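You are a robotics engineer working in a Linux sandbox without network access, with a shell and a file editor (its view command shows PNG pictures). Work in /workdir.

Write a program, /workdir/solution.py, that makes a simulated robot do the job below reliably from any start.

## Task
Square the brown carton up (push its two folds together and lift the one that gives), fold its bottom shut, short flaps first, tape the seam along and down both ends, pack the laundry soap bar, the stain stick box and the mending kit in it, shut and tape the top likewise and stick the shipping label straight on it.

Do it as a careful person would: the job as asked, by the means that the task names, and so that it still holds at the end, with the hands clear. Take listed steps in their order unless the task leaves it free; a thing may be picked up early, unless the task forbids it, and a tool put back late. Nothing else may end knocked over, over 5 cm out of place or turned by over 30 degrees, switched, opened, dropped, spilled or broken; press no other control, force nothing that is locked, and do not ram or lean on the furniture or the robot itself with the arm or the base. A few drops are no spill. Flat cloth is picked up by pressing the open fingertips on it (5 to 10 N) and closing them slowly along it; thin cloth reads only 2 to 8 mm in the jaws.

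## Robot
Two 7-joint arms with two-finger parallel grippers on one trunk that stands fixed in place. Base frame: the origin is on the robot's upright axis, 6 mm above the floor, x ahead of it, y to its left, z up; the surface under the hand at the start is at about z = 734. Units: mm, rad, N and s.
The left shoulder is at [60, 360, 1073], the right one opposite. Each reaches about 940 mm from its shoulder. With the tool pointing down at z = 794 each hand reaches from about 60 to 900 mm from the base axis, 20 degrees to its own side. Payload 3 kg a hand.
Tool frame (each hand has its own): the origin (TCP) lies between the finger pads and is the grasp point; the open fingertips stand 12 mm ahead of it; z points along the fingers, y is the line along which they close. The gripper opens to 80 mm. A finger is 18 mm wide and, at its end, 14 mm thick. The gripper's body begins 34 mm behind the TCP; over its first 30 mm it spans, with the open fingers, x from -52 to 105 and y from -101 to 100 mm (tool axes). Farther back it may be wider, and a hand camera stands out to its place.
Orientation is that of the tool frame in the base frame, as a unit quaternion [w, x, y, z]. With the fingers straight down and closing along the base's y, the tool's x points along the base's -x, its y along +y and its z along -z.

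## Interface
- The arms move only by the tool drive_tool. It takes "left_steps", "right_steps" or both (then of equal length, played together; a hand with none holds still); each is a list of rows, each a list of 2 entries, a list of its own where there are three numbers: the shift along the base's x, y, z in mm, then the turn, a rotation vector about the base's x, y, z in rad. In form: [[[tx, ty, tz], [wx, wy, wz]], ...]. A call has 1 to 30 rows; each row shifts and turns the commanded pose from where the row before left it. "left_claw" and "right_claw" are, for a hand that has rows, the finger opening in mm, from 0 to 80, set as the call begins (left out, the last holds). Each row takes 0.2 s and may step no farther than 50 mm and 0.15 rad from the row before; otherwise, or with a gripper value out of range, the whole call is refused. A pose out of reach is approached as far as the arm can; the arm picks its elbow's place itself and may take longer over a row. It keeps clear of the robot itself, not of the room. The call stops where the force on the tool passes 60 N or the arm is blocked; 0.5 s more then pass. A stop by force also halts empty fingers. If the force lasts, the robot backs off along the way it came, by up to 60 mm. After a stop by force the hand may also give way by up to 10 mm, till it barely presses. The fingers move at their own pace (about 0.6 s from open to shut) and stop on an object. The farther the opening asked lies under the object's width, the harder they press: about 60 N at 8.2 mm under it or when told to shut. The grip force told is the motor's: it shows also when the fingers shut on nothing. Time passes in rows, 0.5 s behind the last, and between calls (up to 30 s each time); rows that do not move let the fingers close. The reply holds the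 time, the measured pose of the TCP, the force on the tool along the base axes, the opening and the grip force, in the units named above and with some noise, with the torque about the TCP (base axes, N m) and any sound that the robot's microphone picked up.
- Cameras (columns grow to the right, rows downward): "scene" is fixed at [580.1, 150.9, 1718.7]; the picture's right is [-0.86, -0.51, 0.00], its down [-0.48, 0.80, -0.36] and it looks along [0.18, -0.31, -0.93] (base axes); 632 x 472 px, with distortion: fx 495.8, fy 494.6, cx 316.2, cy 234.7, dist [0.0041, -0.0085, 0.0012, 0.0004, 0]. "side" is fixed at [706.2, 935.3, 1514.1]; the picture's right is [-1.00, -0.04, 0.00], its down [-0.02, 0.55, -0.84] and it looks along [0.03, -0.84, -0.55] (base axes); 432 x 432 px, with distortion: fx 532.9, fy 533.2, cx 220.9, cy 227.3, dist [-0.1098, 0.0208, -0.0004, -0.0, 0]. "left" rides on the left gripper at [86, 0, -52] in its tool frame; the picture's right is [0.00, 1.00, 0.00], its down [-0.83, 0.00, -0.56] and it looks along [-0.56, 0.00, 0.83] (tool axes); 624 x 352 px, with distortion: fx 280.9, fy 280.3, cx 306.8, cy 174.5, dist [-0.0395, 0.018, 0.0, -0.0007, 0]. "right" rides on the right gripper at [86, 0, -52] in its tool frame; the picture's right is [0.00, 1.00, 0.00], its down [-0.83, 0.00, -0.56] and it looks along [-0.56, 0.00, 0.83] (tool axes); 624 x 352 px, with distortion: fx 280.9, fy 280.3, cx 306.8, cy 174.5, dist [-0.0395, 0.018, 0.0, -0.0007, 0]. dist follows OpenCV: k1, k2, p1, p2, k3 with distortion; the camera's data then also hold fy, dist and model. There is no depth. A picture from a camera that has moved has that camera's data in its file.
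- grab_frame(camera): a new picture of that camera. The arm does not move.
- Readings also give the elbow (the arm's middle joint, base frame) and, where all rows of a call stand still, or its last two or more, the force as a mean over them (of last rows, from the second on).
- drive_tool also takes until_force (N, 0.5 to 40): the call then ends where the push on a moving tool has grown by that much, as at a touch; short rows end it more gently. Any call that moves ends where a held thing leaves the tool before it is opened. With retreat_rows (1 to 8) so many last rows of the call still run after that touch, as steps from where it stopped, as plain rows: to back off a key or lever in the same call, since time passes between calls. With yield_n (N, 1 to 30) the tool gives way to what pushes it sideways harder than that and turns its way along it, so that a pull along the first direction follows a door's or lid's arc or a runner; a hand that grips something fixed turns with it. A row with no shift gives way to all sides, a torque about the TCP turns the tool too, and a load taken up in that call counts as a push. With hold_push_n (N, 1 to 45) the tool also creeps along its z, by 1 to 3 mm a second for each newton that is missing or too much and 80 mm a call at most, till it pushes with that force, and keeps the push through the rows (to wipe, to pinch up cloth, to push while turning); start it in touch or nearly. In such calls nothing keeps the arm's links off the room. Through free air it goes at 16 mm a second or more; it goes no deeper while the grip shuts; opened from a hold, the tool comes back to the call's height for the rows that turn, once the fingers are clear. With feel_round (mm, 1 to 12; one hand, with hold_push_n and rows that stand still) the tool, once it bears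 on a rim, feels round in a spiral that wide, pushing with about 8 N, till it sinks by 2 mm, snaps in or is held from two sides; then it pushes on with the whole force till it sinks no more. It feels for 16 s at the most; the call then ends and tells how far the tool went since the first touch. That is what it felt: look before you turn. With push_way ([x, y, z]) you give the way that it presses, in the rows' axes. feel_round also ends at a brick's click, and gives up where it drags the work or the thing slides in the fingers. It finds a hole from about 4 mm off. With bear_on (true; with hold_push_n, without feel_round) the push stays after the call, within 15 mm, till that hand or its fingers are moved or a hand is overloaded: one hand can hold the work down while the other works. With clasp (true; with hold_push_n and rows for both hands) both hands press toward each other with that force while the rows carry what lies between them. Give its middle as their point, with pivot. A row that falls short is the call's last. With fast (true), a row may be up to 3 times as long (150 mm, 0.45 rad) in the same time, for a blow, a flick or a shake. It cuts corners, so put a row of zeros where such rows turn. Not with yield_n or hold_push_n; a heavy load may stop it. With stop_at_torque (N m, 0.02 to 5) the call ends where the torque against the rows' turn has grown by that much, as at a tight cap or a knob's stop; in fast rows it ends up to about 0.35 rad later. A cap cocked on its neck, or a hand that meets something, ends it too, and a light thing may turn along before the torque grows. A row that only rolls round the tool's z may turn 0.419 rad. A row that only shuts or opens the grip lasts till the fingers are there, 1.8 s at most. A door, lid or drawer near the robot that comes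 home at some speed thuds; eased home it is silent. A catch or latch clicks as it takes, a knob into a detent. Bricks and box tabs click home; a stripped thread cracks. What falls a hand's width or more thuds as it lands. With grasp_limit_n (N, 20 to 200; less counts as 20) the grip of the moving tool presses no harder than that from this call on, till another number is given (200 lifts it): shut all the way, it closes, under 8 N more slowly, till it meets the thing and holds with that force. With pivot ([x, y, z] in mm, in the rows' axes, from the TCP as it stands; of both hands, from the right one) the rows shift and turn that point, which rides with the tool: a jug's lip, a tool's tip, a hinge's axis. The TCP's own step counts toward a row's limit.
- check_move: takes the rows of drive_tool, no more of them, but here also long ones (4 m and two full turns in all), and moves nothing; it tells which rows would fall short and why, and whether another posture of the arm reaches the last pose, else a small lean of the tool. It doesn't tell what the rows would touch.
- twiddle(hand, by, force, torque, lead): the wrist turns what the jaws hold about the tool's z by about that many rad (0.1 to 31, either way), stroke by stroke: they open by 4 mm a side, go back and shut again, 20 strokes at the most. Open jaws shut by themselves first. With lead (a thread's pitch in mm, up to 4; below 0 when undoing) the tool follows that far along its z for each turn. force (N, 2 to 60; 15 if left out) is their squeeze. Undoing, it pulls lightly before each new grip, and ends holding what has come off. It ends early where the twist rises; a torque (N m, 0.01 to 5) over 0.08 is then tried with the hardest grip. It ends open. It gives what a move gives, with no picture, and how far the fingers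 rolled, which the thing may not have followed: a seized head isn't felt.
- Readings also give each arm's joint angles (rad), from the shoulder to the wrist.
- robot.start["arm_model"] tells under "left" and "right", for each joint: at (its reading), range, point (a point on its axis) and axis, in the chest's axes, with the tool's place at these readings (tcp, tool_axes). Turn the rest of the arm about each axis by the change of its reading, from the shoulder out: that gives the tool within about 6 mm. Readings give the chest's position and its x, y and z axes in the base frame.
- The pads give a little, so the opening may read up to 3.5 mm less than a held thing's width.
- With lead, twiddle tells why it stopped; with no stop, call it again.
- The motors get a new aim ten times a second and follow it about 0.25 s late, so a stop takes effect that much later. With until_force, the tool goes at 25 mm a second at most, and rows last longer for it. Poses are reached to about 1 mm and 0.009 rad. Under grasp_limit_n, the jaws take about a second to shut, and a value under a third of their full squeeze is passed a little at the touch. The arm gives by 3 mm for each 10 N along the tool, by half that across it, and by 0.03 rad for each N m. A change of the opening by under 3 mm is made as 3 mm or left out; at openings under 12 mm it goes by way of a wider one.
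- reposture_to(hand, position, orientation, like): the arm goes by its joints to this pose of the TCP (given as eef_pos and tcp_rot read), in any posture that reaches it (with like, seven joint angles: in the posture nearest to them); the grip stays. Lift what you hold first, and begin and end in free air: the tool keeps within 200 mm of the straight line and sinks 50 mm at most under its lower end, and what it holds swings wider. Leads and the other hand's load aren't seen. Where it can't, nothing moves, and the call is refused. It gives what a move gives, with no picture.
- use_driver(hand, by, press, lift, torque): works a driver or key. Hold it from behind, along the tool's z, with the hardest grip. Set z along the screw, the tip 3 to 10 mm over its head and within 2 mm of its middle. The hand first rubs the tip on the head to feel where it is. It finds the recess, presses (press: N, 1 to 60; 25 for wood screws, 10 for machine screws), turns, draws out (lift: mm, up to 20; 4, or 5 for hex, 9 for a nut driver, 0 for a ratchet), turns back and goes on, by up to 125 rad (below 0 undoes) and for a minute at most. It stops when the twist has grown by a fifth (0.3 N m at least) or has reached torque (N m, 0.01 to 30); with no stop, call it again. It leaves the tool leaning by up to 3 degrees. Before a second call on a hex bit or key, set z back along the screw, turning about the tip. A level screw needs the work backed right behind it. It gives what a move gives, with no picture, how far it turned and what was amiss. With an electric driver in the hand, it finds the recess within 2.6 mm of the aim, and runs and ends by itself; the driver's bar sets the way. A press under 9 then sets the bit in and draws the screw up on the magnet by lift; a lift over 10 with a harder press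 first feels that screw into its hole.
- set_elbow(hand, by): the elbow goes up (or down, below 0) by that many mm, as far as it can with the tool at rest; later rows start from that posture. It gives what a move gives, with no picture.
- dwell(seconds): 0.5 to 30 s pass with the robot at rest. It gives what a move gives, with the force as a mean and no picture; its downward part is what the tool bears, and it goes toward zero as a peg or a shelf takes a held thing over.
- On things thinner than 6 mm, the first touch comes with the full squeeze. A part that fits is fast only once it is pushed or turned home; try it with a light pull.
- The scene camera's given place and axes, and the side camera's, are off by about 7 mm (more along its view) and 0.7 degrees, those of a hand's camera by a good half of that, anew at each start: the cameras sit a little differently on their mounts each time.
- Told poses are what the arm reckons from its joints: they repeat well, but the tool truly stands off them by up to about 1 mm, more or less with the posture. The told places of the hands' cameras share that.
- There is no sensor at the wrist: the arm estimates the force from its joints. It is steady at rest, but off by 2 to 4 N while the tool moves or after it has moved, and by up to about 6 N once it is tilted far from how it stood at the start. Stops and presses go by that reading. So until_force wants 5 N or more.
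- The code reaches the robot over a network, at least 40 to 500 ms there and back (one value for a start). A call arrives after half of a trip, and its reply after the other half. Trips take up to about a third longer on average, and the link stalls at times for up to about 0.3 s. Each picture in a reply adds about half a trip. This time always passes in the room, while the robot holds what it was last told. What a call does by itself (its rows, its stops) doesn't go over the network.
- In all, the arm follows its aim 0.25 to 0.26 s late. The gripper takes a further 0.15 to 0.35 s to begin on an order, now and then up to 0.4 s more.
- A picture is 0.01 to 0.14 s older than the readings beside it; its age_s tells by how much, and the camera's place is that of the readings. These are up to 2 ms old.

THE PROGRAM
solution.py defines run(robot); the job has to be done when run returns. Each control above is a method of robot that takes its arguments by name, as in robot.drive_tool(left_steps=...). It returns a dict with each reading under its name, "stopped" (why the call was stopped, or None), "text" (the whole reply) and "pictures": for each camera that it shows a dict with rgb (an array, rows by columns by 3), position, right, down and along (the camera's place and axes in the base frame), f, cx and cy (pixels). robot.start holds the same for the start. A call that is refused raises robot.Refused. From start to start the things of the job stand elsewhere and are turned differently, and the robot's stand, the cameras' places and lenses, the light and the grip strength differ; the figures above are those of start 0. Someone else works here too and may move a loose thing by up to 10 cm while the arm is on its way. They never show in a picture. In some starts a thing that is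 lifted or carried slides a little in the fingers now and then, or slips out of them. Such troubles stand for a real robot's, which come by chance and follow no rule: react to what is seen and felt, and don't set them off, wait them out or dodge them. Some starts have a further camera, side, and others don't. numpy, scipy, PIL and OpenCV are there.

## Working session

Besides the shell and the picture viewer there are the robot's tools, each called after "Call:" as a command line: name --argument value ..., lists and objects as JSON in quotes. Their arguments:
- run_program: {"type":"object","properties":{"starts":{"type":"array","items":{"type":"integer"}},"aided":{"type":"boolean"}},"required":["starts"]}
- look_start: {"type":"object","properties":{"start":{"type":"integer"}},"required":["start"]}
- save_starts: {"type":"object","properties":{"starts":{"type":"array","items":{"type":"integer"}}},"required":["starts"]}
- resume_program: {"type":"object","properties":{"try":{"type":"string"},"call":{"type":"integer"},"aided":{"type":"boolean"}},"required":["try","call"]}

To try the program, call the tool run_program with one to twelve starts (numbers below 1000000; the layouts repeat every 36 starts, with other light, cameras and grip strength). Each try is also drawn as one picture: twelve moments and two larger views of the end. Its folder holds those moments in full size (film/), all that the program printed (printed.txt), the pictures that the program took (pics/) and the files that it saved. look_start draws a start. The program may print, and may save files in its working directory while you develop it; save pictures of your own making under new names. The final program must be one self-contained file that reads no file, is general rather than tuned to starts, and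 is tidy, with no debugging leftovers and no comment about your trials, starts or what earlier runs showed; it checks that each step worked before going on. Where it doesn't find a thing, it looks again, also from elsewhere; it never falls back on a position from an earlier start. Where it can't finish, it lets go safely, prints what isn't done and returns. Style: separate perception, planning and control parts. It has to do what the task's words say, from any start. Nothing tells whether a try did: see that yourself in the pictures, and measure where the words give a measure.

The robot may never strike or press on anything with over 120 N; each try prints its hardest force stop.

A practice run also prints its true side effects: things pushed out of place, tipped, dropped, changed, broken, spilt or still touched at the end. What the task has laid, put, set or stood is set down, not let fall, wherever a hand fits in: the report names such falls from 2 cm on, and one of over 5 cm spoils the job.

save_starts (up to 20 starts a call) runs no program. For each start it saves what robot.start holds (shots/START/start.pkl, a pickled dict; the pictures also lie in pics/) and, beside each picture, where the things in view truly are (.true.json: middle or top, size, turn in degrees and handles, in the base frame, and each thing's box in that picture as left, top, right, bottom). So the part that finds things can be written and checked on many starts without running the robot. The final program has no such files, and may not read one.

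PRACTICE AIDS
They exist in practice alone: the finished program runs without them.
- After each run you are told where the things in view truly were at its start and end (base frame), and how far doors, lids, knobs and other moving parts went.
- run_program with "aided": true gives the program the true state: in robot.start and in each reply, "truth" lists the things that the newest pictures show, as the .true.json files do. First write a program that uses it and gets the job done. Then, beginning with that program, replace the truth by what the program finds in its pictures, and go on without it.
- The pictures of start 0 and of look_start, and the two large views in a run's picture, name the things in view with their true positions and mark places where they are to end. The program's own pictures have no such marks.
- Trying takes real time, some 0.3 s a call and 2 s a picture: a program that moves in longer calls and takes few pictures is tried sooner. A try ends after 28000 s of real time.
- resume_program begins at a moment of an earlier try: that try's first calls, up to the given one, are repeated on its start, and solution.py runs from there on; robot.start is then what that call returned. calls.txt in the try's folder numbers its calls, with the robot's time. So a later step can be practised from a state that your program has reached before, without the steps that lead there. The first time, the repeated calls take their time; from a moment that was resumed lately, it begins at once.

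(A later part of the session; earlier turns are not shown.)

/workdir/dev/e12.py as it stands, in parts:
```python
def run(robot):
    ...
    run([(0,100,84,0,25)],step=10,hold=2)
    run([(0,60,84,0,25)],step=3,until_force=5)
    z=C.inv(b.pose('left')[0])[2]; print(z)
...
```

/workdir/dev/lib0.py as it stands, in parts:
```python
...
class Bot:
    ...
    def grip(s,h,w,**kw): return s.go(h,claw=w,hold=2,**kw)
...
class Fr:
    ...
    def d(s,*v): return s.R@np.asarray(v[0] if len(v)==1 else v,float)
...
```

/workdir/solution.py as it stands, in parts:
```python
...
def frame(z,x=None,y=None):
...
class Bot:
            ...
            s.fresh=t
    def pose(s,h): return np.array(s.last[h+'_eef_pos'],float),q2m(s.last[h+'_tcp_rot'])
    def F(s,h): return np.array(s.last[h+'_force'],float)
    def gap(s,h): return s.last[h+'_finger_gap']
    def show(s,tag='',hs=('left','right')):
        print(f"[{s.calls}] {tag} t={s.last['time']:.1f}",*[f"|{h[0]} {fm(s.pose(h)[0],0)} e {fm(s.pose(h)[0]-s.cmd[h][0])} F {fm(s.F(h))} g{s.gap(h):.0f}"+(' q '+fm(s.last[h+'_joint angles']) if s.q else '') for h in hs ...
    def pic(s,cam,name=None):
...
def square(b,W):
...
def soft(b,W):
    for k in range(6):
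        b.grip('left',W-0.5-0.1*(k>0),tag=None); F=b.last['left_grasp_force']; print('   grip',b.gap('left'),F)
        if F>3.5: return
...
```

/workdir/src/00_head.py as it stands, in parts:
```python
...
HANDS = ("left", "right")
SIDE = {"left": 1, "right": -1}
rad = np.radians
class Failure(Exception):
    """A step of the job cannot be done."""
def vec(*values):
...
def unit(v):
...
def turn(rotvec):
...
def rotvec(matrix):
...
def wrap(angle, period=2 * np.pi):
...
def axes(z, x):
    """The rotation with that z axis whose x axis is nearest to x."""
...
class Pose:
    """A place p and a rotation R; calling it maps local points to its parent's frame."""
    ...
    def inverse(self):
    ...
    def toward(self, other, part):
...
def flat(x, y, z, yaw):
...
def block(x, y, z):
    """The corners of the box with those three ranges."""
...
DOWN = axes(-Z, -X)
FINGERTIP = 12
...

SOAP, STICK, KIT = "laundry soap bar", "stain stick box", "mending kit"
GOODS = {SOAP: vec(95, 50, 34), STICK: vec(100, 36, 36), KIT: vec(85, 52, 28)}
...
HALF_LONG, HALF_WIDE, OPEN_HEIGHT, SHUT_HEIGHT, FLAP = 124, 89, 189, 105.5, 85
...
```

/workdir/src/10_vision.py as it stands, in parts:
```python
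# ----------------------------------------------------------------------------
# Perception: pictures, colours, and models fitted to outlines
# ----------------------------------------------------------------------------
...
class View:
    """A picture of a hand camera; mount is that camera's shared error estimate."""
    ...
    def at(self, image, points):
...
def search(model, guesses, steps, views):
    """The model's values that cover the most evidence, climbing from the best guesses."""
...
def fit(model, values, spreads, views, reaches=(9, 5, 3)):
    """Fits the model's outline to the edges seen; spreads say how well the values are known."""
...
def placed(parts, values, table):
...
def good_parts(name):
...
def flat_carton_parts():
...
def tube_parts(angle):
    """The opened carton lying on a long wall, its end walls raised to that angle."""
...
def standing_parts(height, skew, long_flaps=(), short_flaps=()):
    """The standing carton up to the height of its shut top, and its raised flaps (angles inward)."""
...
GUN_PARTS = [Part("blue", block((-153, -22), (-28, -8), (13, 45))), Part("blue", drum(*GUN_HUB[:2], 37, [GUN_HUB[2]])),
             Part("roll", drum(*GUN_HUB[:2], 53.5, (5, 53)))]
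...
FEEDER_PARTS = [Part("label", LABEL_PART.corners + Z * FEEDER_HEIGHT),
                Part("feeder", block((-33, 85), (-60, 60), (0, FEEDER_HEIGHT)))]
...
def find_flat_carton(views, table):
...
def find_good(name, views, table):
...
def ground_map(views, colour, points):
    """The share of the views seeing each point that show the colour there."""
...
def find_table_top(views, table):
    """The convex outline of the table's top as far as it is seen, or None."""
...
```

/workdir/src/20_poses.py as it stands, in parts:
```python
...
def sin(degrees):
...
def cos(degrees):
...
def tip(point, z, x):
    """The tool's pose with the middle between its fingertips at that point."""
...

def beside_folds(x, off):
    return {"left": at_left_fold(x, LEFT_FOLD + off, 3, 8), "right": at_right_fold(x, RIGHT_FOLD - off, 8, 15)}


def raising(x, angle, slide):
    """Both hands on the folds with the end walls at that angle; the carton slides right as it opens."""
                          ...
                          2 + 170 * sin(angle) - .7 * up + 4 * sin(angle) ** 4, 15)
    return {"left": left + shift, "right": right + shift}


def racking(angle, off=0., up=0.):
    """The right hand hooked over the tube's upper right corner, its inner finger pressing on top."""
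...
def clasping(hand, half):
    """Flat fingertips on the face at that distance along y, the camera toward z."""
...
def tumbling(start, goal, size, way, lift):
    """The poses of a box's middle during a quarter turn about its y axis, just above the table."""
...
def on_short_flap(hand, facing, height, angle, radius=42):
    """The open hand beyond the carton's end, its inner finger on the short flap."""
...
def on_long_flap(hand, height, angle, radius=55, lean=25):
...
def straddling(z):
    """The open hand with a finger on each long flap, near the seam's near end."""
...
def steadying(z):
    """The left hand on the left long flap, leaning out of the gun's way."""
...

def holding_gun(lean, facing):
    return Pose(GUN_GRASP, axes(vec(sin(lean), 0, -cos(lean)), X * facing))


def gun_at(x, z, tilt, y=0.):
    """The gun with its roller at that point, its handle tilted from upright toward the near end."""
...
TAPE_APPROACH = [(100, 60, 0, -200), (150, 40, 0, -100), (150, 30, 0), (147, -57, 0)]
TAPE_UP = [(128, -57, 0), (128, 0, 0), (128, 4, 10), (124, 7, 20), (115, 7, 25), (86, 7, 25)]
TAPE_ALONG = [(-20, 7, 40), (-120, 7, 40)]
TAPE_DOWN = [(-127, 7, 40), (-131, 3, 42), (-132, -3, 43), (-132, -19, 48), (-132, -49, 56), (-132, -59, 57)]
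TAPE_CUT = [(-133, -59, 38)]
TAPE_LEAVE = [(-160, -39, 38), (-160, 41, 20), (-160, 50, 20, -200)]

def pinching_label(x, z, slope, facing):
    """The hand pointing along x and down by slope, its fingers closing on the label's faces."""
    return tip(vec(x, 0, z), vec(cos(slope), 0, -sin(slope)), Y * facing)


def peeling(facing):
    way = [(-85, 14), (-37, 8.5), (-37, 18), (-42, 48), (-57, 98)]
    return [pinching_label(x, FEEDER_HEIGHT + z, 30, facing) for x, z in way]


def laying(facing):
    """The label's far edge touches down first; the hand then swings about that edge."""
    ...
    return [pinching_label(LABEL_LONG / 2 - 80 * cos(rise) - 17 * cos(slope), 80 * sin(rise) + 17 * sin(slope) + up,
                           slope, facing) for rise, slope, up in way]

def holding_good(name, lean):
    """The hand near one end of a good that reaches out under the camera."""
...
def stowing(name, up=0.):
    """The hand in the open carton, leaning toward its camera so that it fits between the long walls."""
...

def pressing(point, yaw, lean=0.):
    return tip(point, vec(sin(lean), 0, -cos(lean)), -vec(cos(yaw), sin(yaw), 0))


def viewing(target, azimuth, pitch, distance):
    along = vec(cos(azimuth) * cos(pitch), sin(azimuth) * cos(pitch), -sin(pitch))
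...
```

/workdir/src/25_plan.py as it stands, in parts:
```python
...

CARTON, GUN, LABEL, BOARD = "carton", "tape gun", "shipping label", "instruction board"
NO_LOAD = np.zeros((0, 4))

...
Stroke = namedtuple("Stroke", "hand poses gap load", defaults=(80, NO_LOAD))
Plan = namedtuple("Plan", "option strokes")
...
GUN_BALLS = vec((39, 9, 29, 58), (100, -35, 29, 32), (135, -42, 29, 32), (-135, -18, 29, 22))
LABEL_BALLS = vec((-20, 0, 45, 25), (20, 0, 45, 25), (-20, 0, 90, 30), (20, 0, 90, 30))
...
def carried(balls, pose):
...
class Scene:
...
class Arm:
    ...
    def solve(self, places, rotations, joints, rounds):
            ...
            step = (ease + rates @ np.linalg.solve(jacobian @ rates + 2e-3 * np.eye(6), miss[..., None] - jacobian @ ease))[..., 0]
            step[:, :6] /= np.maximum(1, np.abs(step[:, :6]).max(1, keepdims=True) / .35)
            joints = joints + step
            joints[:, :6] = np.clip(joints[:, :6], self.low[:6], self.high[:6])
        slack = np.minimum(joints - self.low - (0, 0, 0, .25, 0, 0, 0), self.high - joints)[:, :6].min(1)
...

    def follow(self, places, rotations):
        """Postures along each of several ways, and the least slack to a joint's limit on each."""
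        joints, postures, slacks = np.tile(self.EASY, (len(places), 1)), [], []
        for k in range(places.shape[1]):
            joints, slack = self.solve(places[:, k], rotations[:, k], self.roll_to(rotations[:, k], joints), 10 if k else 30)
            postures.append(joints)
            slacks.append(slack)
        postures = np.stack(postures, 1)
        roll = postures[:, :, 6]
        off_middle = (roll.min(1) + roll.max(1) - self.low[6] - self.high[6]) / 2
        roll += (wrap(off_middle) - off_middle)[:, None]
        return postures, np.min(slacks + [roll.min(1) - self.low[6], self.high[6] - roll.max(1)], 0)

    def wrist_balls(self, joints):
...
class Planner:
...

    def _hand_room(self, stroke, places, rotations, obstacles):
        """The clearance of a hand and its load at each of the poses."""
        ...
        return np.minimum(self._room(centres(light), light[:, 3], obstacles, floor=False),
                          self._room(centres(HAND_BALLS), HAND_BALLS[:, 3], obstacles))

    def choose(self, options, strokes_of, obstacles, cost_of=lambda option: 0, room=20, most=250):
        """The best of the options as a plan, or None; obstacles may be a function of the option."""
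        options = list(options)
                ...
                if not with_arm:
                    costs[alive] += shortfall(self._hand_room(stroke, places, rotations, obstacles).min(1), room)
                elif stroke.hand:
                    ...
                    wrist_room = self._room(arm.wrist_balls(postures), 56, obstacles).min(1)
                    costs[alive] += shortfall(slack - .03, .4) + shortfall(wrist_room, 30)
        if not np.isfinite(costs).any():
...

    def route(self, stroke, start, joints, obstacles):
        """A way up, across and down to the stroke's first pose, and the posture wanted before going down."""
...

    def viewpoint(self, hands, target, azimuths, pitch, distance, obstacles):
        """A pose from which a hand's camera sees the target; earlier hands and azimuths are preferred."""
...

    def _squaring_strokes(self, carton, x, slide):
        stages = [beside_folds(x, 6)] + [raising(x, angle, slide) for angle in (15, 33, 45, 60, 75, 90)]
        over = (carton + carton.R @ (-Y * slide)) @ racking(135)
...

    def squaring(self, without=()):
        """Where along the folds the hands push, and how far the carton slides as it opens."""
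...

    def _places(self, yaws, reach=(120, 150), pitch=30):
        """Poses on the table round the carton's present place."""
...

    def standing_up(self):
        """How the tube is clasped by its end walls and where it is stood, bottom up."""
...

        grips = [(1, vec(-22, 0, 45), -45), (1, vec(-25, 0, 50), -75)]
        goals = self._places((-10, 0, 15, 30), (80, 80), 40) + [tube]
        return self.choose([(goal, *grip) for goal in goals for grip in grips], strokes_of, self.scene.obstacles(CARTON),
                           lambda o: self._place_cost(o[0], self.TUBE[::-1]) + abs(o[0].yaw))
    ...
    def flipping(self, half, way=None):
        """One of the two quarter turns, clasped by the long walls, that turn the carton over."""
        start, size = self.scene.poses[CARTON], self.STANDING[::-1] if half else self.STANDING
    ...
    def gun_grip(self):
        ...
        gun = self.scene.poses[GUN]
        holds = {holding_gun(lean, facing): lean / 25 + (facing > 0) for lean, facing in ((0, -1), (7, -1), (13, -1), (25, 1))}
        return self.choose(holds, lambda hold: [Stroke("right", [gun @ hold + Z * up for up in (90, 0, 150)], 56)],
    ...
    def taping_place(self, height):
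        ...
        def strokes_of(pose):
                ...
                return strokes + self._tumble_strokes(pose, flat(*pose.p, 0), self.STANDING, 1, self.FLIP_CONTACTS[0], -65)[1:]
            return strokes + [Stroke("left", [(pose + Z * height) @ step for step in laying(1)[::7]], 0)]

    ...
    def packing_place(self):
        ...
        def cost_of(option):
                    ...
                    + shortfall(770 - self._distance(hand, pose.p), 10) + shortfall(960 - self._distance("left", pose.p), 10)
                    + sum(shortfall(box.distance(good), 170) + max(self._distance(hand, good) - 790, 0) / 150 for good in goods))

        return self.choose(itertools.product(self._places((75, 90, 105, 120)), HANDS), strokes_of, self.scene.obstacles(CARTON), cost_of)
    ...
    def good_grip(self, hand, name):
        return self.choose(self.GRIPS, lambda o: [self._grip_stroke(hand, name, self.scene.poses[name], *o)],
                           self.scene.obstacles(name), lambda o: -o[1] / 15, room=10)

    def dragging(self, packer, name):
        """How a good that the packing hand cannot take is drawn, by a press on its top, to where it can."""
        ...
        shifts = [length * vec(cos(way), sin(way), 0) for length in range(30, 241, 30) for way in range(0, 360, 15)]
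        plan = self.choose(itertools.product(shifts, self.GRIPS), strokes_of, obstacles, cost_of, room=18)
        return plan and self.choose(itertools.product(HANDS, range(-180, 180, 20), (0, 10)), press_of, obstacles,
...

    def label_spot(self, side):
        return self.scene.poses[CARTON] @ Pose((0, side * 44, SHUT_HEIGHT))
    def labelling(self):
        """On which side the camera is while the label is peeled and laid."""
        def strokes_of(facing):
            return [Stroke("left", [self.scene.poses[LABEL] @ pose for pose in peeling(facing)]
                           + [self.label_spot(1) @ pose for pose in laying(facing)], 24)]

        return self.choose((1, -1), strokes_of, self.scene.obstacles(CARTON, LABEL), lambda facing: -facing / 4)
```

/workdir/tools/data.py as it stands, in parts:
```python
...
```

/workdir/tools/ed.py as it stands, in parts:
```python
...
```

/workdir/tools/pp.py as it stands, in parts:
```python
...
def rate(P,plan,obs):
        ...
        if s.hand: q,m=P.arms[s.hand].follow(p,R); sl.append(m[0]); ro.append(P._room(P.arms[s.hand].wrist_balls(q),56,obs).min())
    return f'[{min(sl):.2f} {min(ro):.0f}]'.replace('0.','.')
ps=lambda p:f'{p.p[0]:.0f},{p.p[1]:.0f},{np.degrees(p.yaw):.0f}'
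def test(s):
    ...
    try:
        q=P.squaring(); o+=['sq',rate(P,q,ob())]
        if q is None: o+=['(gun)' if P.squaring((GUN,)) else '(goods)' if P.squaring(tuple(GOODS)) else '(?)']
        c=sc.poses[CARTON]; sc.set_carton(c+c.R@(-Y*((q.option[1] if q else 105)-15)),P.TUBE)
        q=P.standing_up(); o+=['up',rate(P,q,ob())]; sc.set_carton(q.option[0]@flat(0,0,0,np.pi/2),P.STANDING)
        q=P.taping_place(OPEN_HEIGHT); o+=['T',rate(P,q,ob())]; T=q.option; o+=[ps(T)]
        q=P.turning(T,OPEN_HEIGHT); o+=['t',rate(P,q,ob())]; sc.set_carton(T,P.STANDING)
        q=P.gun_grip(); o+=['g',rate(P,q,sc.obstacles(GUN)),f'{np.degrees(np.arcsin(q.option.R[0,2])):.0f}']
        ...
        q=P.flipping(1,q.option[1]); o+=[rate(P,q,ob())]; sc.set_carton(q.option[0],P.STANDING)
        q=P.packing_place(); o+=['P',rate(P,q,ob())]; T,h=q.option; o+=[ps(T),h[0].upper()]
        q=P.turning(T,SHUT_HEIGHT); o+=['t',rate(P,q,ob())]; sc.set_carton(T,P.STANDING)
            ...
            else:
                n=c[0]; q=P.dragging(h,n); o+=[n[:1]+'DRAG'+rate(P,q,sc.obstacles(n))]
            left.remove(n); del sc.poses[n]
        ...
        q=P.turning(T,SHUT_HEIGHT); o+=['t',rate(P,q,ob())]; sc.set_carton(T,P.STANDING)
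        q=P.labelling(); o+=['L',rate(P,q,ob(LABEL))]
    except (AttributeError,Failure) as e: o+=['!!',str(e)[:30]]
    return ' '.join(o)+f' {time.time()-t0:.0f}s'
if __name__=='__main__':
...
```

```bash
cd /workdir && PYTHONPATH=tools python3 - <<'E'
from ed import *
sub('src/20_poses.py','''def holding_gun(lean, facing):
    return Pose(GUN_GRASP, axes(vec(sin(lean), 0, -cos(lean)), X * facing))''','''def holding_gun(back, lean):
    return Pose(GUN_GRASP - back * X, axes(vec(sin(lean), 0, -cos(lean)), -X))''',
'''def pinching_label(x, z, slope, facing):
    """The hand pointing along x and down by slope, its fingers closing on the label's faces."""
    return tip(vec(x, 0, z), vec(cos(slope), 0, -sin(slope)), Y * facing)''','''def pinching_label(x, z, slope, swing):
    """The fingers on the faces of the label's sloping end, the hand swung aside in that end's plane."""
    return tip(vec(x, 0, z), vec(cos(slope), 0, -sin(slope)) * cos(swing) + Y * sin(swing), Y)''',
'def peeling(facing)','def peeling(swing)','pinching_label(x, FEEDER_HEIGHT + z, 30, facing)','pinching_label(x - 6 * abs(sin(swing)), FEEDER_HEIGHT + z, 30, swing)','def laying(facing)','def laying(swing)','slope, facing) for rise','slope, swing) for rise')
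sub('src/25_plan.py','''    def follow(self, places, rotations):
        """Postures along each of several ways, and the least slack to a joint's limit on each."""
        joints, postures, slacks = np.tile(self.EASY, (len(places), 1)), [], []''','''    def follow(self, places, rotations):
        """Postures along each of several ways, and the least slack to a joint's limit on each."""
        postures, slack = self._follow_from(self.EASY, places, rotations)
        for twist in (1.5, -1.5):
            tight = np.flatnonzero(slack < .15)
            if len(tight):
                others, gained = self._follow_from(self.EASY + twist * np.eye(7)[4], places[tight], rotations[tight])
                better = gained > slack[tight] + .1
                postures[tight[better]], slack[tight[better]] = others[better], gained[better]
        return postures, slack

    def _follow_from(self, seed, places, rotations):
        joints, postures, slacks = np.tile(seed, (len(places), 1)), [], []''',
'shortfall(wrist_room, 30)','shortfall(wrist_room - 6, 25)',
'{holding_gun(lean, facing): lean / 25 + (facing > 0) for lean, facing in ((0, -1), (7, -1), (13, -1), (25, 1))}','{holding_gun(back, lean): lean / 25 for back, lean in ((0, 0), (0, 7), (0, 13), (22, 22), (26, 32))}',
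'laying(1)[::7]','laying(0)[::7]',
'''        """On which side the camera is while the label is peeled and laid."""
        def strokes_of(facing):
            return [Stroke("left", [self.scene.poses[LABEL] @ pose for pose in peeling(facing)]
                           + [self.label_spot(1) @ pose for pose in laying(facing)], 24)]

        return self.choose((1, -1), strokes_of, self.scene.obstacles(CARTON, LABEL), lambda facing: -facing / 4)''','''        """Which hand peels and lays the label, and how far it is swung aside."""
        def strokes_of(option):
            hand, swing = option
            return [Stroke(hand, [self.scene.poses[LABEL] @ pose for pose in peeling(swing)]
                           + [self.label_spot(1) @ pose for pose in laying(swing)], 24)]

        return self.choose(itertools.product(HANDS, range(-45, 46, 15)), strokes_of, self.scene.obstacles(CARTON, LABEL),
                           lambda o: abs(o[1]) / 60)''',
"; obstacles may be a function of the option","")
cut('src/25_plan.py','    def squaring','    def _places','''    def squaring(self, shifts, without=()):
        """How far the flat carton is shifted first, where the hands push its folds, and how far it slides as it opens."""
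        carton = self.scene.poses[CARTON]
        sheet, middle = vec(2 * HALF_TUBE, LEFT_FOLD - RIGHT_FOLD, 0), Pose(Y * (LEFT_FOLD + RIGHT_FOLD) / 2)

        def strokes_of(option):
            shift, x, slide = option
            tube = carton @ Pose(shift - Y * slide)
            return ([Stroke(None, [carton @ Pose(part * shift) @ middle for part in (.5, 1)], load=edge_balls(sheet - (10, 10, 0), 10))]
                    + self._squaring_strokes(carton @ Pose(shift), x, slide)
                    + self._tumble_strokes(tube, tube, self.TUBE, *self.TUBE_GRIPS[0]))

        def cost_of(option):
            shift, x, slide = option
            pose = carton @ Pose(shift)
            shifting = 1 + np.linalg.norm(shift) / 150 + shortfall(90 - self.scene.overhang(pose @ middle, sheet), 50)
            return abs(x) / 40 + slide / 150 + (shifting if shift.any() else 0)

        return self.choose(itertools.product(shifts, (0, -12, 12), (100, 130, 160)), strokes_of,
                           self.scene.obstacles(CARTON, *without), cost_of, room=10, least=5)

    def making_room(self):
        """The fewest loose things that have to be moved aside for squaring, and the plan for squaring then."""
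        shifts = [vec(x, y, 0) for x in range(-120, 41, 20) for y in (-60, -40, -20, 0, 20)]
        for count in range(5):
            for without in itertools.combinations((GUN, *GOODS), count):
                plan = self.squaring(shifts, without)
                if plan:
                    return without, plan
        raise Failure("there is no room to square the carton")

    def room_left_by(self, name, pose, strokes):
        """The clearance that a thing at that pose leaves to the strokes."""
        boxes = [Box(pose, *shape) for shape in self.scene.shapes[name]]
        return min(self._hand_room(stroke, *stacked([stroke.poses]), boxes, floor=False).min() for stroke in strokes)

''')
sub('src/25_plan.py','def _hand_room(self, stroke, places, rotations, obstacles):','def _hand_room(self, stroke, places, rotations, obstacles, floor=True):',
'HAND_BALLS[:, 3], obstacles))','HAND_BALLS[:, 3], obstacles, floor))','room=20, most=250','room=20, least=0, most=250',
'obstacles).min(1), room)','obstacles).min(1) - least, room)',
'        grips = [(1, vec(-22, 0, 45), -45), (1, vec(-25, 0, 50), -75)]\n','','for grip in grips]','for grip in self.TUBE_GRIPS]',
'    def standing_up(self):','    TUBE_GRIPS = [(1, vec(-22, 0, 50), -45), (1, vec(-25, 0, 55), -75)]\n\n    def standing_up(self):',
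'lambda o: -o[1] / 15, room=10)','lambda o: -o[1] / 15, room=10, least=4)',
'''                    + sum(shortfall(box.distance(good), 170) + max(self._distance(hand, good) - 790, 0) / 150 for good in goods))''',
'''                    + sum(shortfall(box.distance(good), 170) + max(self._distance(hand, good) - 790, 0) / 150
                          + max(110 - box.distance(good + 150 * unit(self.arms[hand].points[1] - good)), 0) / 100 for good in goods))''')
cut('src/25_plan.py','    def dragging','    def label_spot','''    def dragging_free(self, packer, name):
        """How a good that the packing hand cannot take is drawn to where it can."""
        return self._dragging(name, self.GRIPS, lambda pose, grip: [self._grip_stroke(packer, name, pose, *grip)],
                              lambda pose, grip: -grip[1] / 30)

    def dragging_aside(self, name, strokes):
        """How a good is drawn out of the way of the strokes."""
        return self._dragging(name, [None], lambda pose, _: [],
                              lambda pose, _: shortfall(self.room_left_by(name, pose, strokes) - 12, 10))

    def _dragging(self, name, variants, strokes_there, cost_there):
        pose, size, obstacles = self.scene.poses[name], GOODS[name], self.scene.obstacles(name)
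        outline = edge_balls(size * (1, 1, 0), 10)

        def strokes_of(option):
            shift, variant = option
            return ([Stroke(None, [pose + part * shift for part in np.linspace(.2, 1, 5)], load=outline)]
                    + strokes_there(pose + shift, variant))

        def cost_of(option):
            shift, variant = option
            return np.linalg.norm(shift) / 80 + cost_there(pose + shift, variant) + shortfall(-self.scene.overhang(pose + shift, size), 15)

        def press_of(option):
            return [Stroke(option[0], [pressing(pose.p + Z * size[2] + part * plan.option[0], *option[1:]) for part in (0, .5, 1)], 14)]

        shifts = [length * vec(cos(way), sin(way), 0) for length in range(30, 241, 30) for way in range(0, 360, 15)]
        plan = self.choose(itertools.product(shifts, variants), strokes_of, obstacles, cost_of, room=18, most=800)
        return plan and self.choose(itertools.product(HANDS, range(-180, 180, 20), (0, 10)), press_of, obstacles,
                                    lambda o: abs(o[1]) / 300 + o[2] / 10)

''')
cut('tools/pp.py',"        q=P.squaring()","        q=P.standing_up()",'''        wo,q=P.making_room(); o+=['sq',str(q.option[0][:2]),str(q.option[1:]),*[w[:4].upper() for w in wo],rate(P,q,ob(*wo))]
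        for n in wo:
            if n==GUN: sc.poses[n]=next(sc.poses[n]+(-Y*d) for d in range(20,150,10) if P.room_left_by(n,sc.poses[n]+(-Y*d),q.strokes)>15)
            else: d=P.dragging_aside(n,q.strokes).strokes[0].poses; sc.poses[n]=sc.poses[n]+(d[-1].p-d[0].p)
        c=sc.poses[CARTON]; sc.set_carton(c@Pose(q.option[0]-Y*(q.option[2]-10)),P.TUBE)
''')
sub('tools/pp.py',"o+=['L',rate(P,q,ob(LABEL))]","o+=['L',rate(P,q,ob(LABEL))]; o+=[q.option[0][0],str(q.option[1])]","return f'[{min(sl):.2f} {min(ro):.0f}]'","return '' if min(sl)>.24 and min(ro)>9 else f'[{min(sl):.2f} {min(ro):.0f}]'","return ' '.join(o)","return ' '.join(x for x in o if x)")
E
OMP_NUM_THREADS=1 python3 tools/pp.py
```

```text
 0 sq [-20. -20.] (0, 100) up T 686,-125,-10 t g 0 f P 746,-245,90 R t l s !! 'Planner' object has no attrib 9s
 1 sq [ 20. -60.] (-12, 100) TAPE up T 685,-114,-10 t g 0 f P 685,-114,90 R t l s !! 'Planner' object has no attrib 11s
 2 sq [-80.   0.] (0, 100) up T 562,-170,20 t g 0 f P 532,-170,90 L t l s m T 562,-170,20 t L l 15 11s
 3 sq [-40. -20.] (0, 100) up T [.09 17] 697,-134,-10 t g 32 f P 727,-254,90 R t s[.76 7] !! 'Planner' object has no attrib 8s
 4 sq [-40. -20.] (0, 100) up T [.21 19] 605,-289,0 t g 0 f P 635,-319,75 R t l s m T 605,-229,10 t L l 15 12s
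 5 sq [0. 0.] (0, 130) up T 653,-227,0 t g 0 f P 653,-227,90 R t l s !! 'Planner' object has no attrib 10s
 6 sq [-40. -40.] (0, 100) up T 706,-137,-10 t g 0 f P 616,-77,90 L t s !! 'Planner' object has no attrib 9s
 7 sq [-20.  20.] (0, 160) [.52 8] up [.73 4] T 587,-247,10 t g 0 f P 647,-307,75 R t l s m T 557,-307,10 t L l 0 10s
 8 sq [-80.   0.] (0, 100) up T 586,-254,10 t g 0 f P 586,-254,75 R t l s !! 'Planner' object has no attrib 9s
 9 sq [-120.   20.] (-12, 100) LAUN !! 'NoneType' object has no attri 6s
10 sq [-40.   0.] (0, 100) up T 647,-229,0 t g 0 f P 647,-289,75 R t s !! 'Planner' object has no attrib 9s
11 sq [-120.    0.] (0, 100) up T 561,-141,20 t g 0 f P 561,-141,90 L t l s !! 'Planner' object has no attrib 8s
12 sq [-20.   0.] (0, 130) up T 600,-222,10 t g 0 f P 720,-252,90 R t l s !! 'Planner' object has no attrib 9s
13 sq [0. 0.] (0, 100) up T 632,-269,0 t g 0 f P 632,-269,75 R t l s !! 'Planner' object has no attrib 10s
14 sq [-120.    0.] (0, 100) up T 593,-250,10 t g 0 f P 653,-310,75 R t l s m T 593,-250,10 t L l 0 12s
15 sq [-40. -20.] (-12, 100) up T 699,-197,-10 t g 0 f P 669,-317,75 R t s !! 'Planner' object has no attrib 8s
16 sq [-80.   0.] (0, 100) up T 695,-159,-10 t g 0 f P 725,-219,90 R t l s !! 'Planner' object has no attrib 7s
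17 sq [-100.  -60.] (0, 100) up T [-1.00 36] 582,-204,-10 t g 0 f P 642,-324,75 R t l[.89 6] s !! 'Planner' object has no attrib 9s
18 sq [0. 0.] (0, 100) up T 637,-243,0 t g 0 f P 667,-243,90 R t l s !! 'Planner' object has no attrib 9s
19 sq [-100.  -40.] (0, 100) up T 708,-181,-10 t g 0 f P 588,-121,90 L t l[.15 17] s !! 'Planner' object has no attrib 9s
20 sq [-40. -60.] (0, 100) up T 586,-255,10 t g 0 f P 586,-255,75 R t s !! 'Planner' object has no attrib 10s
21 sq [  0. -40.] (0, 100) up T 578,-260,10 t g 0 f P 638,-320,75 R t l[.96 8] s !! 'Planner' object has no attrib 11s
22 sq [-40. -20.] (0, 100) up T 604,-222,10 t g 0 f P 604,-222,90 R t l s !! 'Planner' object has no attrib 11s
23 sq [-40. -40.] (0, 100) up T 714,-131,-10 t g 0 f P 654,-41,90 L t s !! 'Planner' object has no attrib 7s
24 sq [0. 0.] (0, 130) up T [.19 13] 595,-295,0 t g 0 f P 595,-295,75 R t l s !! 'Planner' object has no attrib 9s
```

```bash
cd /workdir && PYTHONPATH=tools python3 - <<'E'
from ed import *
cut('src/25_plan.py','    def choose','    def route','''    def _arm_cost(self, strokes, obstacles):
        arm = self.arms[strokes[0].hand]
        postures, slack = arm.follow(*stacked([stroke.poses for stroke in strokes]))
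        return shortfall(slack - .03, .4) + shortfall(self._room(arm.wrist_balls(postures), 62, obstacles).min(1), 25)

    def choose(self, options, strokes_of, obstacles, cost_of=lambda option: 0, room=20, least=0):
        """The option that costs least, counting tight clearance and tight reach, as a plan; or None."""
        options = list(options)
        costs = np.array([cost_of(option) for option in options], float)
        plans = {k: strokes_of(options[k]) for k in np.flatnonzero(np.isfinite(costs))}

        def charge(batch, cost_of_strokes):
            for number in range(len(plans[batch[0]])):
                batch = [k for k in batch if np.isfinite(costs[k])]
                if batch:
                    costs[batch] += cost_of_strokes([plans[k][number] for k in batch])

        def hand_cost(strokes):
            ways = stacked([stroke.poses for stroke in strokes])
            return shortfall(self._hand_room(strokes[0], *ways, obstacles).min(1) - least, room)

        if plans:
            charge(list(plans), hand_cost)
        order, done, best = np.argsort(costs), 0, np.inf
        while done < len(order) and costs[order[done]] < best - .3:
            charge(order[done:done + 150], lambda strokes: self._arm_cost(strokes, obstacles) if strokes[0].hand else 0)
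            done += 150
            best = costs[order[:done]].min()
        if not np.isfinite(best):
            return None
        winner = order[np.argmin(costs[order[:done]])]
        return Plan(options[winner], plans[winner])

''')
sub('src/25_plan.py',', room=18, most=800)',', room=18)','shortfall(90 - self.scene.overhang(pose @ middle, sheet), 50)','shortfall(80 - self.scene.overhang(pose @ middle, sheet), 50)','for y in (-60, -40, -20, 0, 20)]','for y in range(-60, 21, 10)]')
sub('tools/pp.py','P.dragging(h,n)','P.dragging_free(h,n)',"o+=['T',rate(P,q,ob())]; T=q.option; o+=[ps(T)]\n        q=P.turning(T,SHUT","o+=['T',rate(P,q,ob())]; T=q.option\n        q=P.turning(T,SHUT","o+=[ps(T),h[0].upper()]","o+=[h[0].upper()]")
E
OMP_NUM_THREADS=1 python3 tools/pp.py
```

```text
 0 sq [-40. -30.] (0, 100) up T 696,-133,-10 t g 0 f P R t s lDRAG mDRAG T t L l 15 13s
 1 sq [ 20. -60.] (-12, 100) TAPE up T 685,-114,-10 t g 0 f P R t l s mDRAG T t L l 30 15s
 2 sq [-80.   0.] (0, 100) up T 562,-170,20 t g 0 f P L t l s m T t L l 15 12s
 3 sq [-40. -10.] (0, 100) up T NONE !! 'NoneType' object has no attri 6s
 4 sq [-20. -40.] (0, 100) up T 590,-253,10 t g 0 f P R t l s m T t L l 15 12s
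 5 sq [0. 0.] (0, 130) up T 653,-227,0 t g 0 f P R t l s mDRAG T t L l 0 14s
 6 sq [-40. -30.] (0, 100) up T 707,-127,-10 t g 0 f P L t s lDRAG mDRAG T t L l 15 14s
 7 sq [-20.  20.] (0, 160) [.52 8] up [.73 4] T 587,-247,10 t g 0 f P R t l s m T t L l 0 11s
 8 sq [-80. -10.] (0, 100) up T 589,-233,10 t g 0 f P [-1.00 61] L t l s mDRAG T t L l 15 13s
 9 sq [-120.   20.] (-12, 100) LAUN !! 'NoneType' object has no attri 11s
10 sq [-40.   0.] (0, 100) up T 647,-229,0 t g 0 f P R t s lDRAG[-1.00 19] m T t L l 0 13s
11 sq [-40. -30.] (0, 160) up [.74 5] T 697,-135,-10 t g 0 f P R t l s mDRAG T t L l 15 13s
12 sq [-20. -10.] (0, 100) up T 600,-232,10 t g 0 f P R t l s mDRAG T t L l 30 13s
13 sq [0. 0.] (0, 100) up T 632,-269,0 t g 0 f P R t l s mDRAG T t L l 0 14s
14 sq [-120.    0.] (0, 100) up T 593,-250,10 t g 0 f P R t l s m T t L l 0 12s
15 sq [-40. -20.] (-12, 100) up T 699,-197,-10 t g 0 f P R t s lDRAG mDRAG T t L l 0 12s
16 sq [-80.   0.] (0, 100) up T 695,-159,-10 t g 0 f P R t l s mDRAG T t L l 0 12s
17 sq [-100.  -50.] (0, 100) up T 613,-194,10 t g 0 f P R t l s mDRAG T t L l 0 14s
18 sq [0. 0.] (0, 100) up T 637,-243,0 t g 0 f P R t l s mDRAG T t L l 0 14s
19 sq [-80. -50.] (0, 100) up T 657,-193,0 t g 0 f P L t s lDRAG mDRAG T t L l 15 13s
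20 sq [-40. -60.] (0, 100) up T 586,-255,10 t g 0 f P R t s lDRAG m T t L l 15 13s
21 sq [  0. -40.] (0, 100) up T 578,-260,10 t g 0 f P R t l[.96 8] s mDRAG T t L l 0 14s
22 sq [-20. -30.] (0, 100) up T 606,-207,10 t g 0 f P R t l s mDRAG T t L l 0 15s
23 sq [-40. -40.] (0, 100) up T 714,-131,-10 t g 0 f P L t s lDRAG m T t L l 15 10s
24 sq [0. 0.] (0, 130) up T [.19 13] 595,-295,0 t g 0 f P R t l s mDRAG T t L l 0 11s
25 sq [-100.   10.] (0, 130) [.53 6] up T 670,-81,-10 t g 0 f P L t l s m T t L l 0 11s
26 sq [0. 0.] (0, 100) up T 688,-68,-10 t g 0 f P L t l s mDRAG T t L l 15 13s
27 sq [-40. -10.] (0, 100) up T 667,-153,0 t g 0 f P R t l s mDRAG T t L l 0 13s
28 sq [-40. -40.] (0, 100) up T 643,-259,0 t g 0 f P R t l s mDRAG T t L l 15 15s
29 sq [-40. -10.] (0, 100) up T 588,-258,10 t g 0 f P R t l s m[.06 11] T t L l 0 14s
30 sq [-40. -10.] (0, 100) up T 698,-131,-10 t g 0 f P R t s lDRAGNONE m[.11 27] T t L l 0 13s
31 sq [-60.   0.] (0, 100) up T 522,-324,10 t g 0 f P R t s lDRAG mDRAG T t L l 0 12s
32 sq [-40.  10.] (0, 100) up T 699,-116,-10 t g 0 f P L t l s m T t L l 0 13s
33 sq [ 20. -30.] (0, 100) up T 652,-216,0 t g 0 f P R t l s mDRAG T t L l 0 12s
34 sq [-100.  -30.] (12, 160) up [.58 7] T 706,-182,-10 t g 0 f P R t l s mDRAG T t L l 0 14s
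35 sq [-40. -20.] (0, 100) up T 693,-208,-10 t g 0 f P R t s lDRAG mDRAG T t L l 0 15s
```

```bash
cd /workdir && PYTHONPATH=tools python3 - <<'E'
from ed import *
sub('src/25_plan.py','''            step[:, :6] /= np.maximum(1, np.abs(step[:, :6]).max(1, keepdims=True) / .35)
            joints = joints + step
''','''            joints = joints + step / np.maximum(1, np.abs(step).max(1, keepdims=True) / .35)
''','''            return [Stroke(option[0], [pressing(pose.p + Z * size[2] + part * plan.option[0], *option[1:]) for part in (0, .5, 1)], 14)]
''','''            hand, yaw, lean, off = option
            spot = pose(off, 0, size[2])
            press = pressing(spot, yaw, sin(lean) * unit((spot - self.arms[hand].points[1]) * (1, 1, 0)))
            return [Stroke(hand, [press + part * plan.option[0] for part in (0, .5, 1)], 14)]
''','''range(-180, 180, 20), (0, 10)), press_of, obstacles,
                                    lambda o: abs(o[1]) / 300 + o[2] / 10)''','''range(-180, 180, 20), (0, 13), (0, -24, 24)), press_of, obstacles,
                                    lambda o: abs(o[1]) / 300 + o[2] / 10 + abs(o[3]) / 30)''','10 if k else 30','14 if k else 30')
sub('src/20_poses.py','''def pressing(point, yaw, lean=0.):
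    return tip(point, vec(sin(lean), 0, -cos(lean)), -vec(cos(yaw), sin(yaw), 0))''','''def pressing(point, yaw, slant=0 * X):
    return tip(point, slant - Z, -vec(cos(yaw), sin(yaw), 0))''')
E
WHY=1 OMP_NUM_THREADS=1 python3 tools/pp.py 3 8 9 10 30 > /tmp/o.txt; grep '^ *[0-9]* sq' /tmp/o.txt; grep -A7 'WHY taping' /tmp/o.txt; grep -A2 'WHY _drag' /tmp/o.txt; grep -A6 'WHY squar' /tmp/o.txt | head -8
```

```text
 3 sq [-40. -10.] (0, 100) up T [.09 17] 698,-154,-10 t g 32 f P R t l s mDRAG T [.17 118] t L l 0 13s
 8 sq [-80. -10.] (0, 100) up T 589,-233,10 t g 0 f P R t l s mDRAG T t L l 15 14s
 9 sq [-120.   20.] (-12, 100) LAUN !! 'NoneType' object has no attri 21s
10 sq [-40.   0.] (0, 100) up T 647,-229,0 t g 0 f P R t s lDRAG m T t L l 0 15s
30 sq [-40. -10.] (0, 100) up T 698,-131,-10 t g 0 f P R t s lDRAGNONE m[.11 29] T t L l 0 15s
   WHY _dragging 44 of 192
      None room -13@3 
   WHY good_grip 4 of 4
--
   WHY _dragging 760 of 768
      None room -8@2 
      right room -5@1 slack 0.49 pose2 j2 q=[ 0.34  1.23  0.1   0.87  0.03  1.27 -2.66] wrist -9@2
   WHY squaring 729 of 729
      None room -6@1 
      left room -21@0 slack 0.32 pose4 j4 q=[ 0.64  1.37  0.14  0.68 -0.    1.02 -1.04] wrist 84@6
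      right room 62@0 slack 0.94 pose6 j4 q=[ 0.    0.26 -0.12  2.09  0.4   0.82 -0.25] wrist 186@0
      None room 76@2 
      left room 25@5 slack 0.32 pose4 j7 q=[0.39 1.28 0.19 0.87 1.59 1.21 1.75] wrist 92@4
      right room 70@0 slack 0.63 pose5 j7 q=[-0.38  0.91 -0.19  1.51  1.39  1.91  1.45] wrist 136@5
   WHY squaring 729 of 729
```

```bash
cd /workdir && PYTHONPATH=tools python3 - <<'E'
from ed import *
sub('src/25_plan.py','''        plan = self.choose(itertools.product(shifts, variants), strokes_of, obstacles, cost_of, room=18)
        return plan and self.choose(itertools.product(HANDS, range(-180, 180, 20), (0, 13), (0, -24, 24)), press_of, obstacles,
                                    lambda o: abs(o[1]) / 300 + o[2] / 10 + abs(o[3]) / 30)
''','''        presses = list(itertools.product(HANDS, range(-180, 180, 20), (0, 13), (0, -24, 24)))
        for obstacles in (self.scene.obstacles(name), self.scene.obstacles(*GOODS)):
            plan = self.choose(itertools.product(shifts, variants), strokes_of, obstacles, cost_of, room=18)
            press = plan and self.choose(presses, press_of, obstacles, lambda o: abs(o[1]) / 300 + o[2] / 10 + abs(o[3]) / 30)
            if press:
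                return press
        return None
''','pose, size, obstacles = self.scene.poses[name], GOODS[name], self.scene.obstacles(name)\n','"""Where there is no free way, the good may nudge the other goods along."""\n        pose, size = self.scene.poses[name], GOODS[name]\n')
E
OMP_NUM_THREADS=1 python3 tools/pp.py 9 30; grep -h -o "stopped.*\|heard.*" -r runs/0[1-3]*/calls.txt | sort | uniq -c | sort -rn | head; head -5 runs/033_start2/calls.txt; grep -h "NOTE" runs/0[1-3]*/log.txt | sort | uniq -c | sort -rn | cut -c1-260 | head -12; grep -h -o "g[0-9]* [a-z][a-z].*" runs/0*/log.txt | sed 's/^g[0-9]* //' | cut -c1-80| sort | uniq -c | sort -rn | head
```

```text
 9 sq [-120.   20.] (-12, 100) LAUN up T 650,-237,0 t g 0 f P R t s[.79 6] l mDRAG T t L l 15 21s
30 sq [-40. -10.] (0, 100) up T 698,-131,-10 t g 0 f P R t s lDRAG[.46 4] m[.11 29] T t L l 0 15s
1 2.2 s drive_tool
2 5.7 s drive_tool
3 8.6 s drive_tool
4 10.2 s drive_tool
5 11.4 s drive_tool
     22    NOTE ['hardest press of base, trunk or arm so far: 69 N']
     15    NOTE ['hardest press of base, trunk or arm so far: 80 N']
     10    NOTE ['heard: rip']
      2    NOTE ['the left wrist leant on something, up to 6 N', 'hardest press of base, trunk or arm so far: 80 N']
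      2    NOTE ['heard: rip, rip']
      1    NOTE ['the left wrist leant on something, up to 9 N', 'hardest press of base, trunk or arm so far: 80 N']
      1    NOTE ['the left wrist leant on something, up to 5 N', 'hardest press of base, trunk or arm so far: 80 N']
      1    NOTE ['the left wrist leant on something, up to 28 N', 'hardest press of base, trunk or arm so far: 80 N']
      1    NOTE ['the left forearm leant on something, up to 9 N', 'hardest press of base, trunk or arm so far: 69 N']
      1    NOTE ['the left forearm leant on something, up to 14 N', 'hardest press of base, trunk or arm so far: 69 N']
      1    NOTE ['heard: snap']
      1    NOTE ['heard: rip, rip, rip']
      3 label', 'centre': [728.0, 148.0, 808.0], 'size': [76.0, 114.0, 0.0], 'yaw': -100
      3 kit [85.0, 52.0, 28.0]
      1 stopped in row 9 (left hand): the arm was blocked (hand on s
      1 stopped in row 7 (left hand): the arm was blocked (forearm o
      1 stopped in row 5 (right hand): the force on the tool passed 
      1 stopped in row 5 (left hand): the arm was blocked (forearm o
      1 stopped in row 4 (right hand): the force on the tool changed
      1 stopped in row 4 (left hand): the arm was blocked (hand on s
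      1 stopped in row 4 (left hand): the arm was blocked (forearm o
      1 stopped in row 3 (left hand): the arm was blocked (hand on s
```

```bash
cd /workdir && PYTHONPATH=tools python3 - <<'E'
from ed import *
cut('src/20_poses.py','def beside_folds','def raising','')
sub('src/20_poses.py','def raising(x, angle, slide):','def raising(x, angle, slide, off=0.):','return {"left": left + shift, "right": right + shift}','return {"left": left + shift + off * Y, "right": right + shift + off * -Y}')
sub('src/25_plan.py','[beside_folds(x, 6)]','[raising(x, 2, slide, 16)]')
E
cat > src/30_control.py <<'E'


# ----------------------------------------------------------------------------
# Control: moving the arms, and pointing their cameras
# ----------------------------------------------------------------------------

class Stopped(Failure):
    """A move ended before its goal."""


def along(way, part):
    place = part * (len(way) - 1)
    k = min(int(place), len(way) - 2)
    return way[k].toward(way[k + 1], place - k)


def rows_between(start, goal, step, twist):
    return max(np.linalg.norm(goal.p - start.p) / step, np.linalg.norm(rotvec(goal.R @ start.R.T)) / twist)


class Arms:
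    """Drives the hands through poses and keeps the latest readings."""

    STIFFNESS = 3.

    def __init__(self, robot, planner):
        self.robot, self.planner, self.scene = robot, planner, planner.scene
        self.reading = robot.start
        self.aim = {hand: self.pose(hand) for hand in HANDS}
        self.heard = ""

    def pose(self, hand):
        w, x, y, z = self.reading[hand + "_tcp_rot"]
        return Pose(self.reading[hand + "_eef_pos"], Rotation.from_quat((x, y, z, w)).as_matrix())

    def force(self, hand):
        return vec(*self.reading[hand + "_force"])

    def joints(self, hand):
        return vec(*self.reading[hand + "_joint angles"])

    def gap(self, hand):
        return self.reading[hand + "_finger_gap"]

    def squeeze(self, hand):
        return self.reading[hand + "_grasp_force"]

    def _note(self, reading):
        self.reading = reading
        self.heard += " ".join(line for line in reading["text"].splitlines() if line.startswith("heard"))

    def _on_aim(self, hand):
        return rows_between(self.pose(hand), self.aim[hand], 7 + .7 * np.linalg.norm(self.force(hand)), .12) < 1

    def move(self, ways, step=45., twist=.14, rest=0, jaws=None, **options):
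        """Takes the hands together through their poses; tells whether until_force ended the move."""
        passed = {hand: [self.aim[hand]] for hand in ways}
        for goals in zip(*ways.values()):
            count = max(rows_between(passed[hand][-1], goal, step, twist) for hand, goal in zip(ways, goals))
            parts = np.linspace(0, 1, max(int(np.ceil(count - 1e-3)), 1) + 1)[1:]
            for hand, goal in zip(ways, goals):
                passed[hand] += [passed[hand][-1].toward(goal, part) for part in parts]
        rows = {hand: [[(b.p - a.p).tolist(), rotvec(b.R @ a.R.T).tolist()] for a, b in zip(poses, poses[1:])]
                + [[[0, 0, 0], [0, 0, 0]]] * rest for hand, poses in passed.items()}
        options.update({hand + "_claw": float(gap) for hand, gap in (jaws or {}).items()})
        for first in range(0, max(map(len, rows.values())), 30):
            self._note(self.robot.drive_tool(**{hand + "_steps": rows[hand][first:first + 30] for hand in ways}, **options))
            self.aim.update({hand: poses[:first + 31][-1] for hand, poses in passed.items()})
            reason = self.reading["stopped"]
            if reason or not all(map(self._on_aim, ways)):
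                self.aim.update({hand: self.pose(hand) for hand in ways})
                if reason and "until_force" in options:
                    return True
                raise Stopped(reason or "a hand fell short of its goal")
        return False

    def go(self, hand, *poses, **options):
        return self.move({hand: poses}, **options)

    def shift(self, hands, by, **options):
        return self.move({hand: [self.aim[hand] + by] for hand in hands}, **options)

    def jaws(self, hand, gap, limit=200):
        self.go(hand, self.aim[hand], jaws={hand: gap}, rest=2, grasp_limit_n=limit)

    def wait(self, seconds):
        for _ in range(int(np.ceil(seconds / 30))):
            self._note(self.robot.dwell(seconds=max(seconds / np.ceil(seconds / 30), .5)))

    def press(self, hand, force, reach):
        """Goes down in small steps, from just above a thing, until it bears that force."""
        free, start = self.force(hand)[2], self.aim[hand].p[2]
        while self.force(hand)[2] - free < force:
            if start - self.aim[hand].p[2] >= reach:
                return False
            self.shift([hand], -Z * max((force + free - self.force(hand)[2]) / self.STIFFNESS, .7), rest=2)
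        return True

    def _reposture(self, hand, pose, joints):
        x, y, z, w = Rotation.from_matrix(pose.R).as_quat()
        try:
            self._note(self.robot.reposture_to(hand=hand, position=pose.p.tolist(), orientation=[w, x, y, z], like=joints.tolist()))
        except self.robot.Refused:
            return False
        self.aim[hand] = self.pose(hand)
        return True

    def obstacles(self, moving, without=()):
        """The things on the table and the hands that stand still."""
        shapes = (((-55, -101, -260), (60, 101, -37)), ((0, -20, -90), (114, 20, -50)), ((-9, -55, -40), (9, 55, 12)))
        return self.scene.obstacles(*without) + [Box(self.aim[hand], *shape) for hand in HANDS if hand not in moving for shape in shapes]

    def travel(self, *strokes, above=0., without=(), twist=.14, open_jaws=True):
        """Takes hands through free air to the start of their strokes, or to that far above it."""
        strokes = {stroke.hand: stroke._replace(poses=[stroke.poses[0] + Z * above, *stroke.poses]) for stroke in strokes}
        obstacles = self.obstacles(strokes, without)
        routes = {hand: self.planner.route(stroke, self.aim[hand], self.joints(hand), obstacles) for hand, stroke in strokes.items()}
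        count = max(sum(rows_between(a, b, 42, .93 * twist) for a, b in zip(way, way[1:])) for way, _ in routes.values())
        parts = np.linspace(0, 1, int(count) + 2)
        jaws = {hand: stroke.gap for hand, stroke in strokes.items() if open_jaws}
        try:
            self.move({hand: [along(way, part) for part in parts] for hand, (way, _) in routes.items()}, 49, 1.06 * twist, jaws=jaws)
        except Stopped:
            if self.reading["stopped"] or not all([self._reposture(hand, way[-1], joints) for hand, (way, joints) in routes.items()]):
                raise
        for hand, (way, joints) in routes.items():
            if np.abs(self.joints(hand) - joints).max() > .5:
                self._reposture(hand, way[-1], joints)
            self.aim[hand] = self.pose(hand)
        self.move({hand: stroke.poses[:1] for hand, stroke in strokes.items()}, 30, rest=1)

    def parking(self, hand):
        return Stroke(hand, [Pose((380, {"left": 460, "right": -600}[hand], self.scene.table + 330), DOWN)])

    def park(self, *hands):
        self.travel(*map(self.parking, hands))


class Eyes:
    """Keeps the scene up to date from the hands' cameras."""

    def __init__(self, robot, arms):
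        self.robot, self.arms, self.planner, self.scene = robot, arms, arms.planner, arms.scene
        self.mounts = {hand: np.zeros(6) for hand in HANDS}
        self.chroma = {}

    def snap(self, hand):
        picture = self.robot.grab_frame(camera=hand)["pictures"][hand]
        view = View(picture, self.mounts[hand], self.arms.gap(hand), self.chroma.get(hand))
        self.chroma[hand] = view.chroma
        return view

    def look(self, target, azimuths, pitch, distance):
        """Views of the target; azimuths names the hands, each with its ways of looking, best first."""
        obstacles = self.arms.obstacles(azimuths)
        strokes = [self.planner.viewpoint(hand, target, ways, pitch, distance, obstacles) for hand, ways in azimuths.items()]
        strokes = [stroke for stroke in strokes if stroke]
        if strokes:
            self.arms.travel(*strokes)
        return [self.snap(stroke.hand) for stroke in strokes]

    def survey(self):
        """Finds the table and the things on it, and learns how the cameras sit on their mounts."""
        scene, views = self.scene, []
        for x, spread, yaw, tilt in SURVEY:
            rotations = {hand: turn(-Z * SIDE[hand] * rad(yaw)) @ turn(Y * rad(tilt)) @ DOWN for hand in HANDS}
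            middle = scene.poses[CARTON].p[1] - 70 if CARTON in scene.poses else -150
            self.arms.travel(*[Stroke(hand, [Pose((x, middle + SIDE[hand] * spread, scene.table + 300), rotations[hand])]) for hand in HANDS])
            views += map(self.snap, HANDS)
            if CARTON not in scene.poses:
                scene.poses.update((CARTON, pose) for pose in (find_flat_carton([view], scene.table) for view in views[-2:]) if pose)
        if CARTON not in scene.poses:
            raise Failure("the carton was not found")
        self._take_stock(views, 12)
        scene.table = self._touch_table(views)
        self._take_stock(views, .3)
        for name in (GUN, LABEL, *GOODS):
            if name not in scene.poses:
                self.seek(name)

    def _take_stock(self, views, height_doubt):
        scene = self.scene
        scene.poses[CARTON] = calibrate(views, list(self.mounts.values()), scene.poses[CARTON], scene.table, height_doubt)
        scene.table = scene.poses[CARTON].p[2]
        scene.top = find_table_top(views, scene.table)
        if scene.top is None:
            raise Failure("the table was not found")
        found = {name: find(name, views, scene.table) for name in (BOARD, GUN, LABEL, *GOODS)}
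        scene.poses.update((name, pose) for name, pose in found.items() if pose)

    def _touch_table(self, views):
        plan = self.planner.table_touch(lambda points: ground_map(views, "table", points).min() > .6)
        if plan is None:
            raise Failure("no bare spot of the table is in reach")
        hand = plan.strokes[0].hand
        self.arms.travel(plan.strokes[0], above=35)
        self.arms.shift([hand], -22 * Z, step=6, rest=1)
        if not self.arms.shift([hand], -35 * Z, step=2.5, until_force=6):
            raise Failure("the table was not felt")
        height = self.arms.pose(hand).p[2] - FINGERTIP
        self.arms.shift([hand], 60 * Z, step=20)
        return height

    def update(self, views, *names):
        """Takes the things' places from the views; tells whether any has moved."""
        moved = False
        for name in names:
            known = self.scene.poses[name]
            if in_sight(name, known, views):
                found = track(name, known, views) or find(name, views, self.scene.table)
                if found:
                    self.scene.poses[name] = found
                else:
                    self.seek(name)
                moved |= not found or np.linalg.norm(found.p - known.p) > 7 or abs(wrap(found.yaw - known.yaw, np.pi)) > .12
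        return moved

    def seek(self, name):
        """Looks for a thing from one place after another."""
        scene, hand = self.scene, "right" if name in (GUN, CARTON) else "left"
        middle = scene.poses[name].p if name in scene.poses else scene.poses[CARTON].p + Y * SIDE[hand] * 300
        self.arms.park(*set(HANDS) - {hand})
        for shift, azimuth, pitch, distance in SEARCH:
            views = self.look(middle + vec(*shift, 0), {hand: (azimuth, azimuth / 2, 0)}, pitch, distance)
            found = find(name, views, scene.table)
            if found:
                scene.poses[name] = found
                return
        raise Failure(f"the {name} was not found")

    def round_carton(self, height):
        """A view of the carton from each hand's side."""
        return self.look(self.scene.poses[CARTON].p + Z * height, {"left": (-50, -35, -65), "right": (50, 35, 65)}, 48, 430)

    def measure_standing(self, height, long_flaps=(), short_flaps=()):
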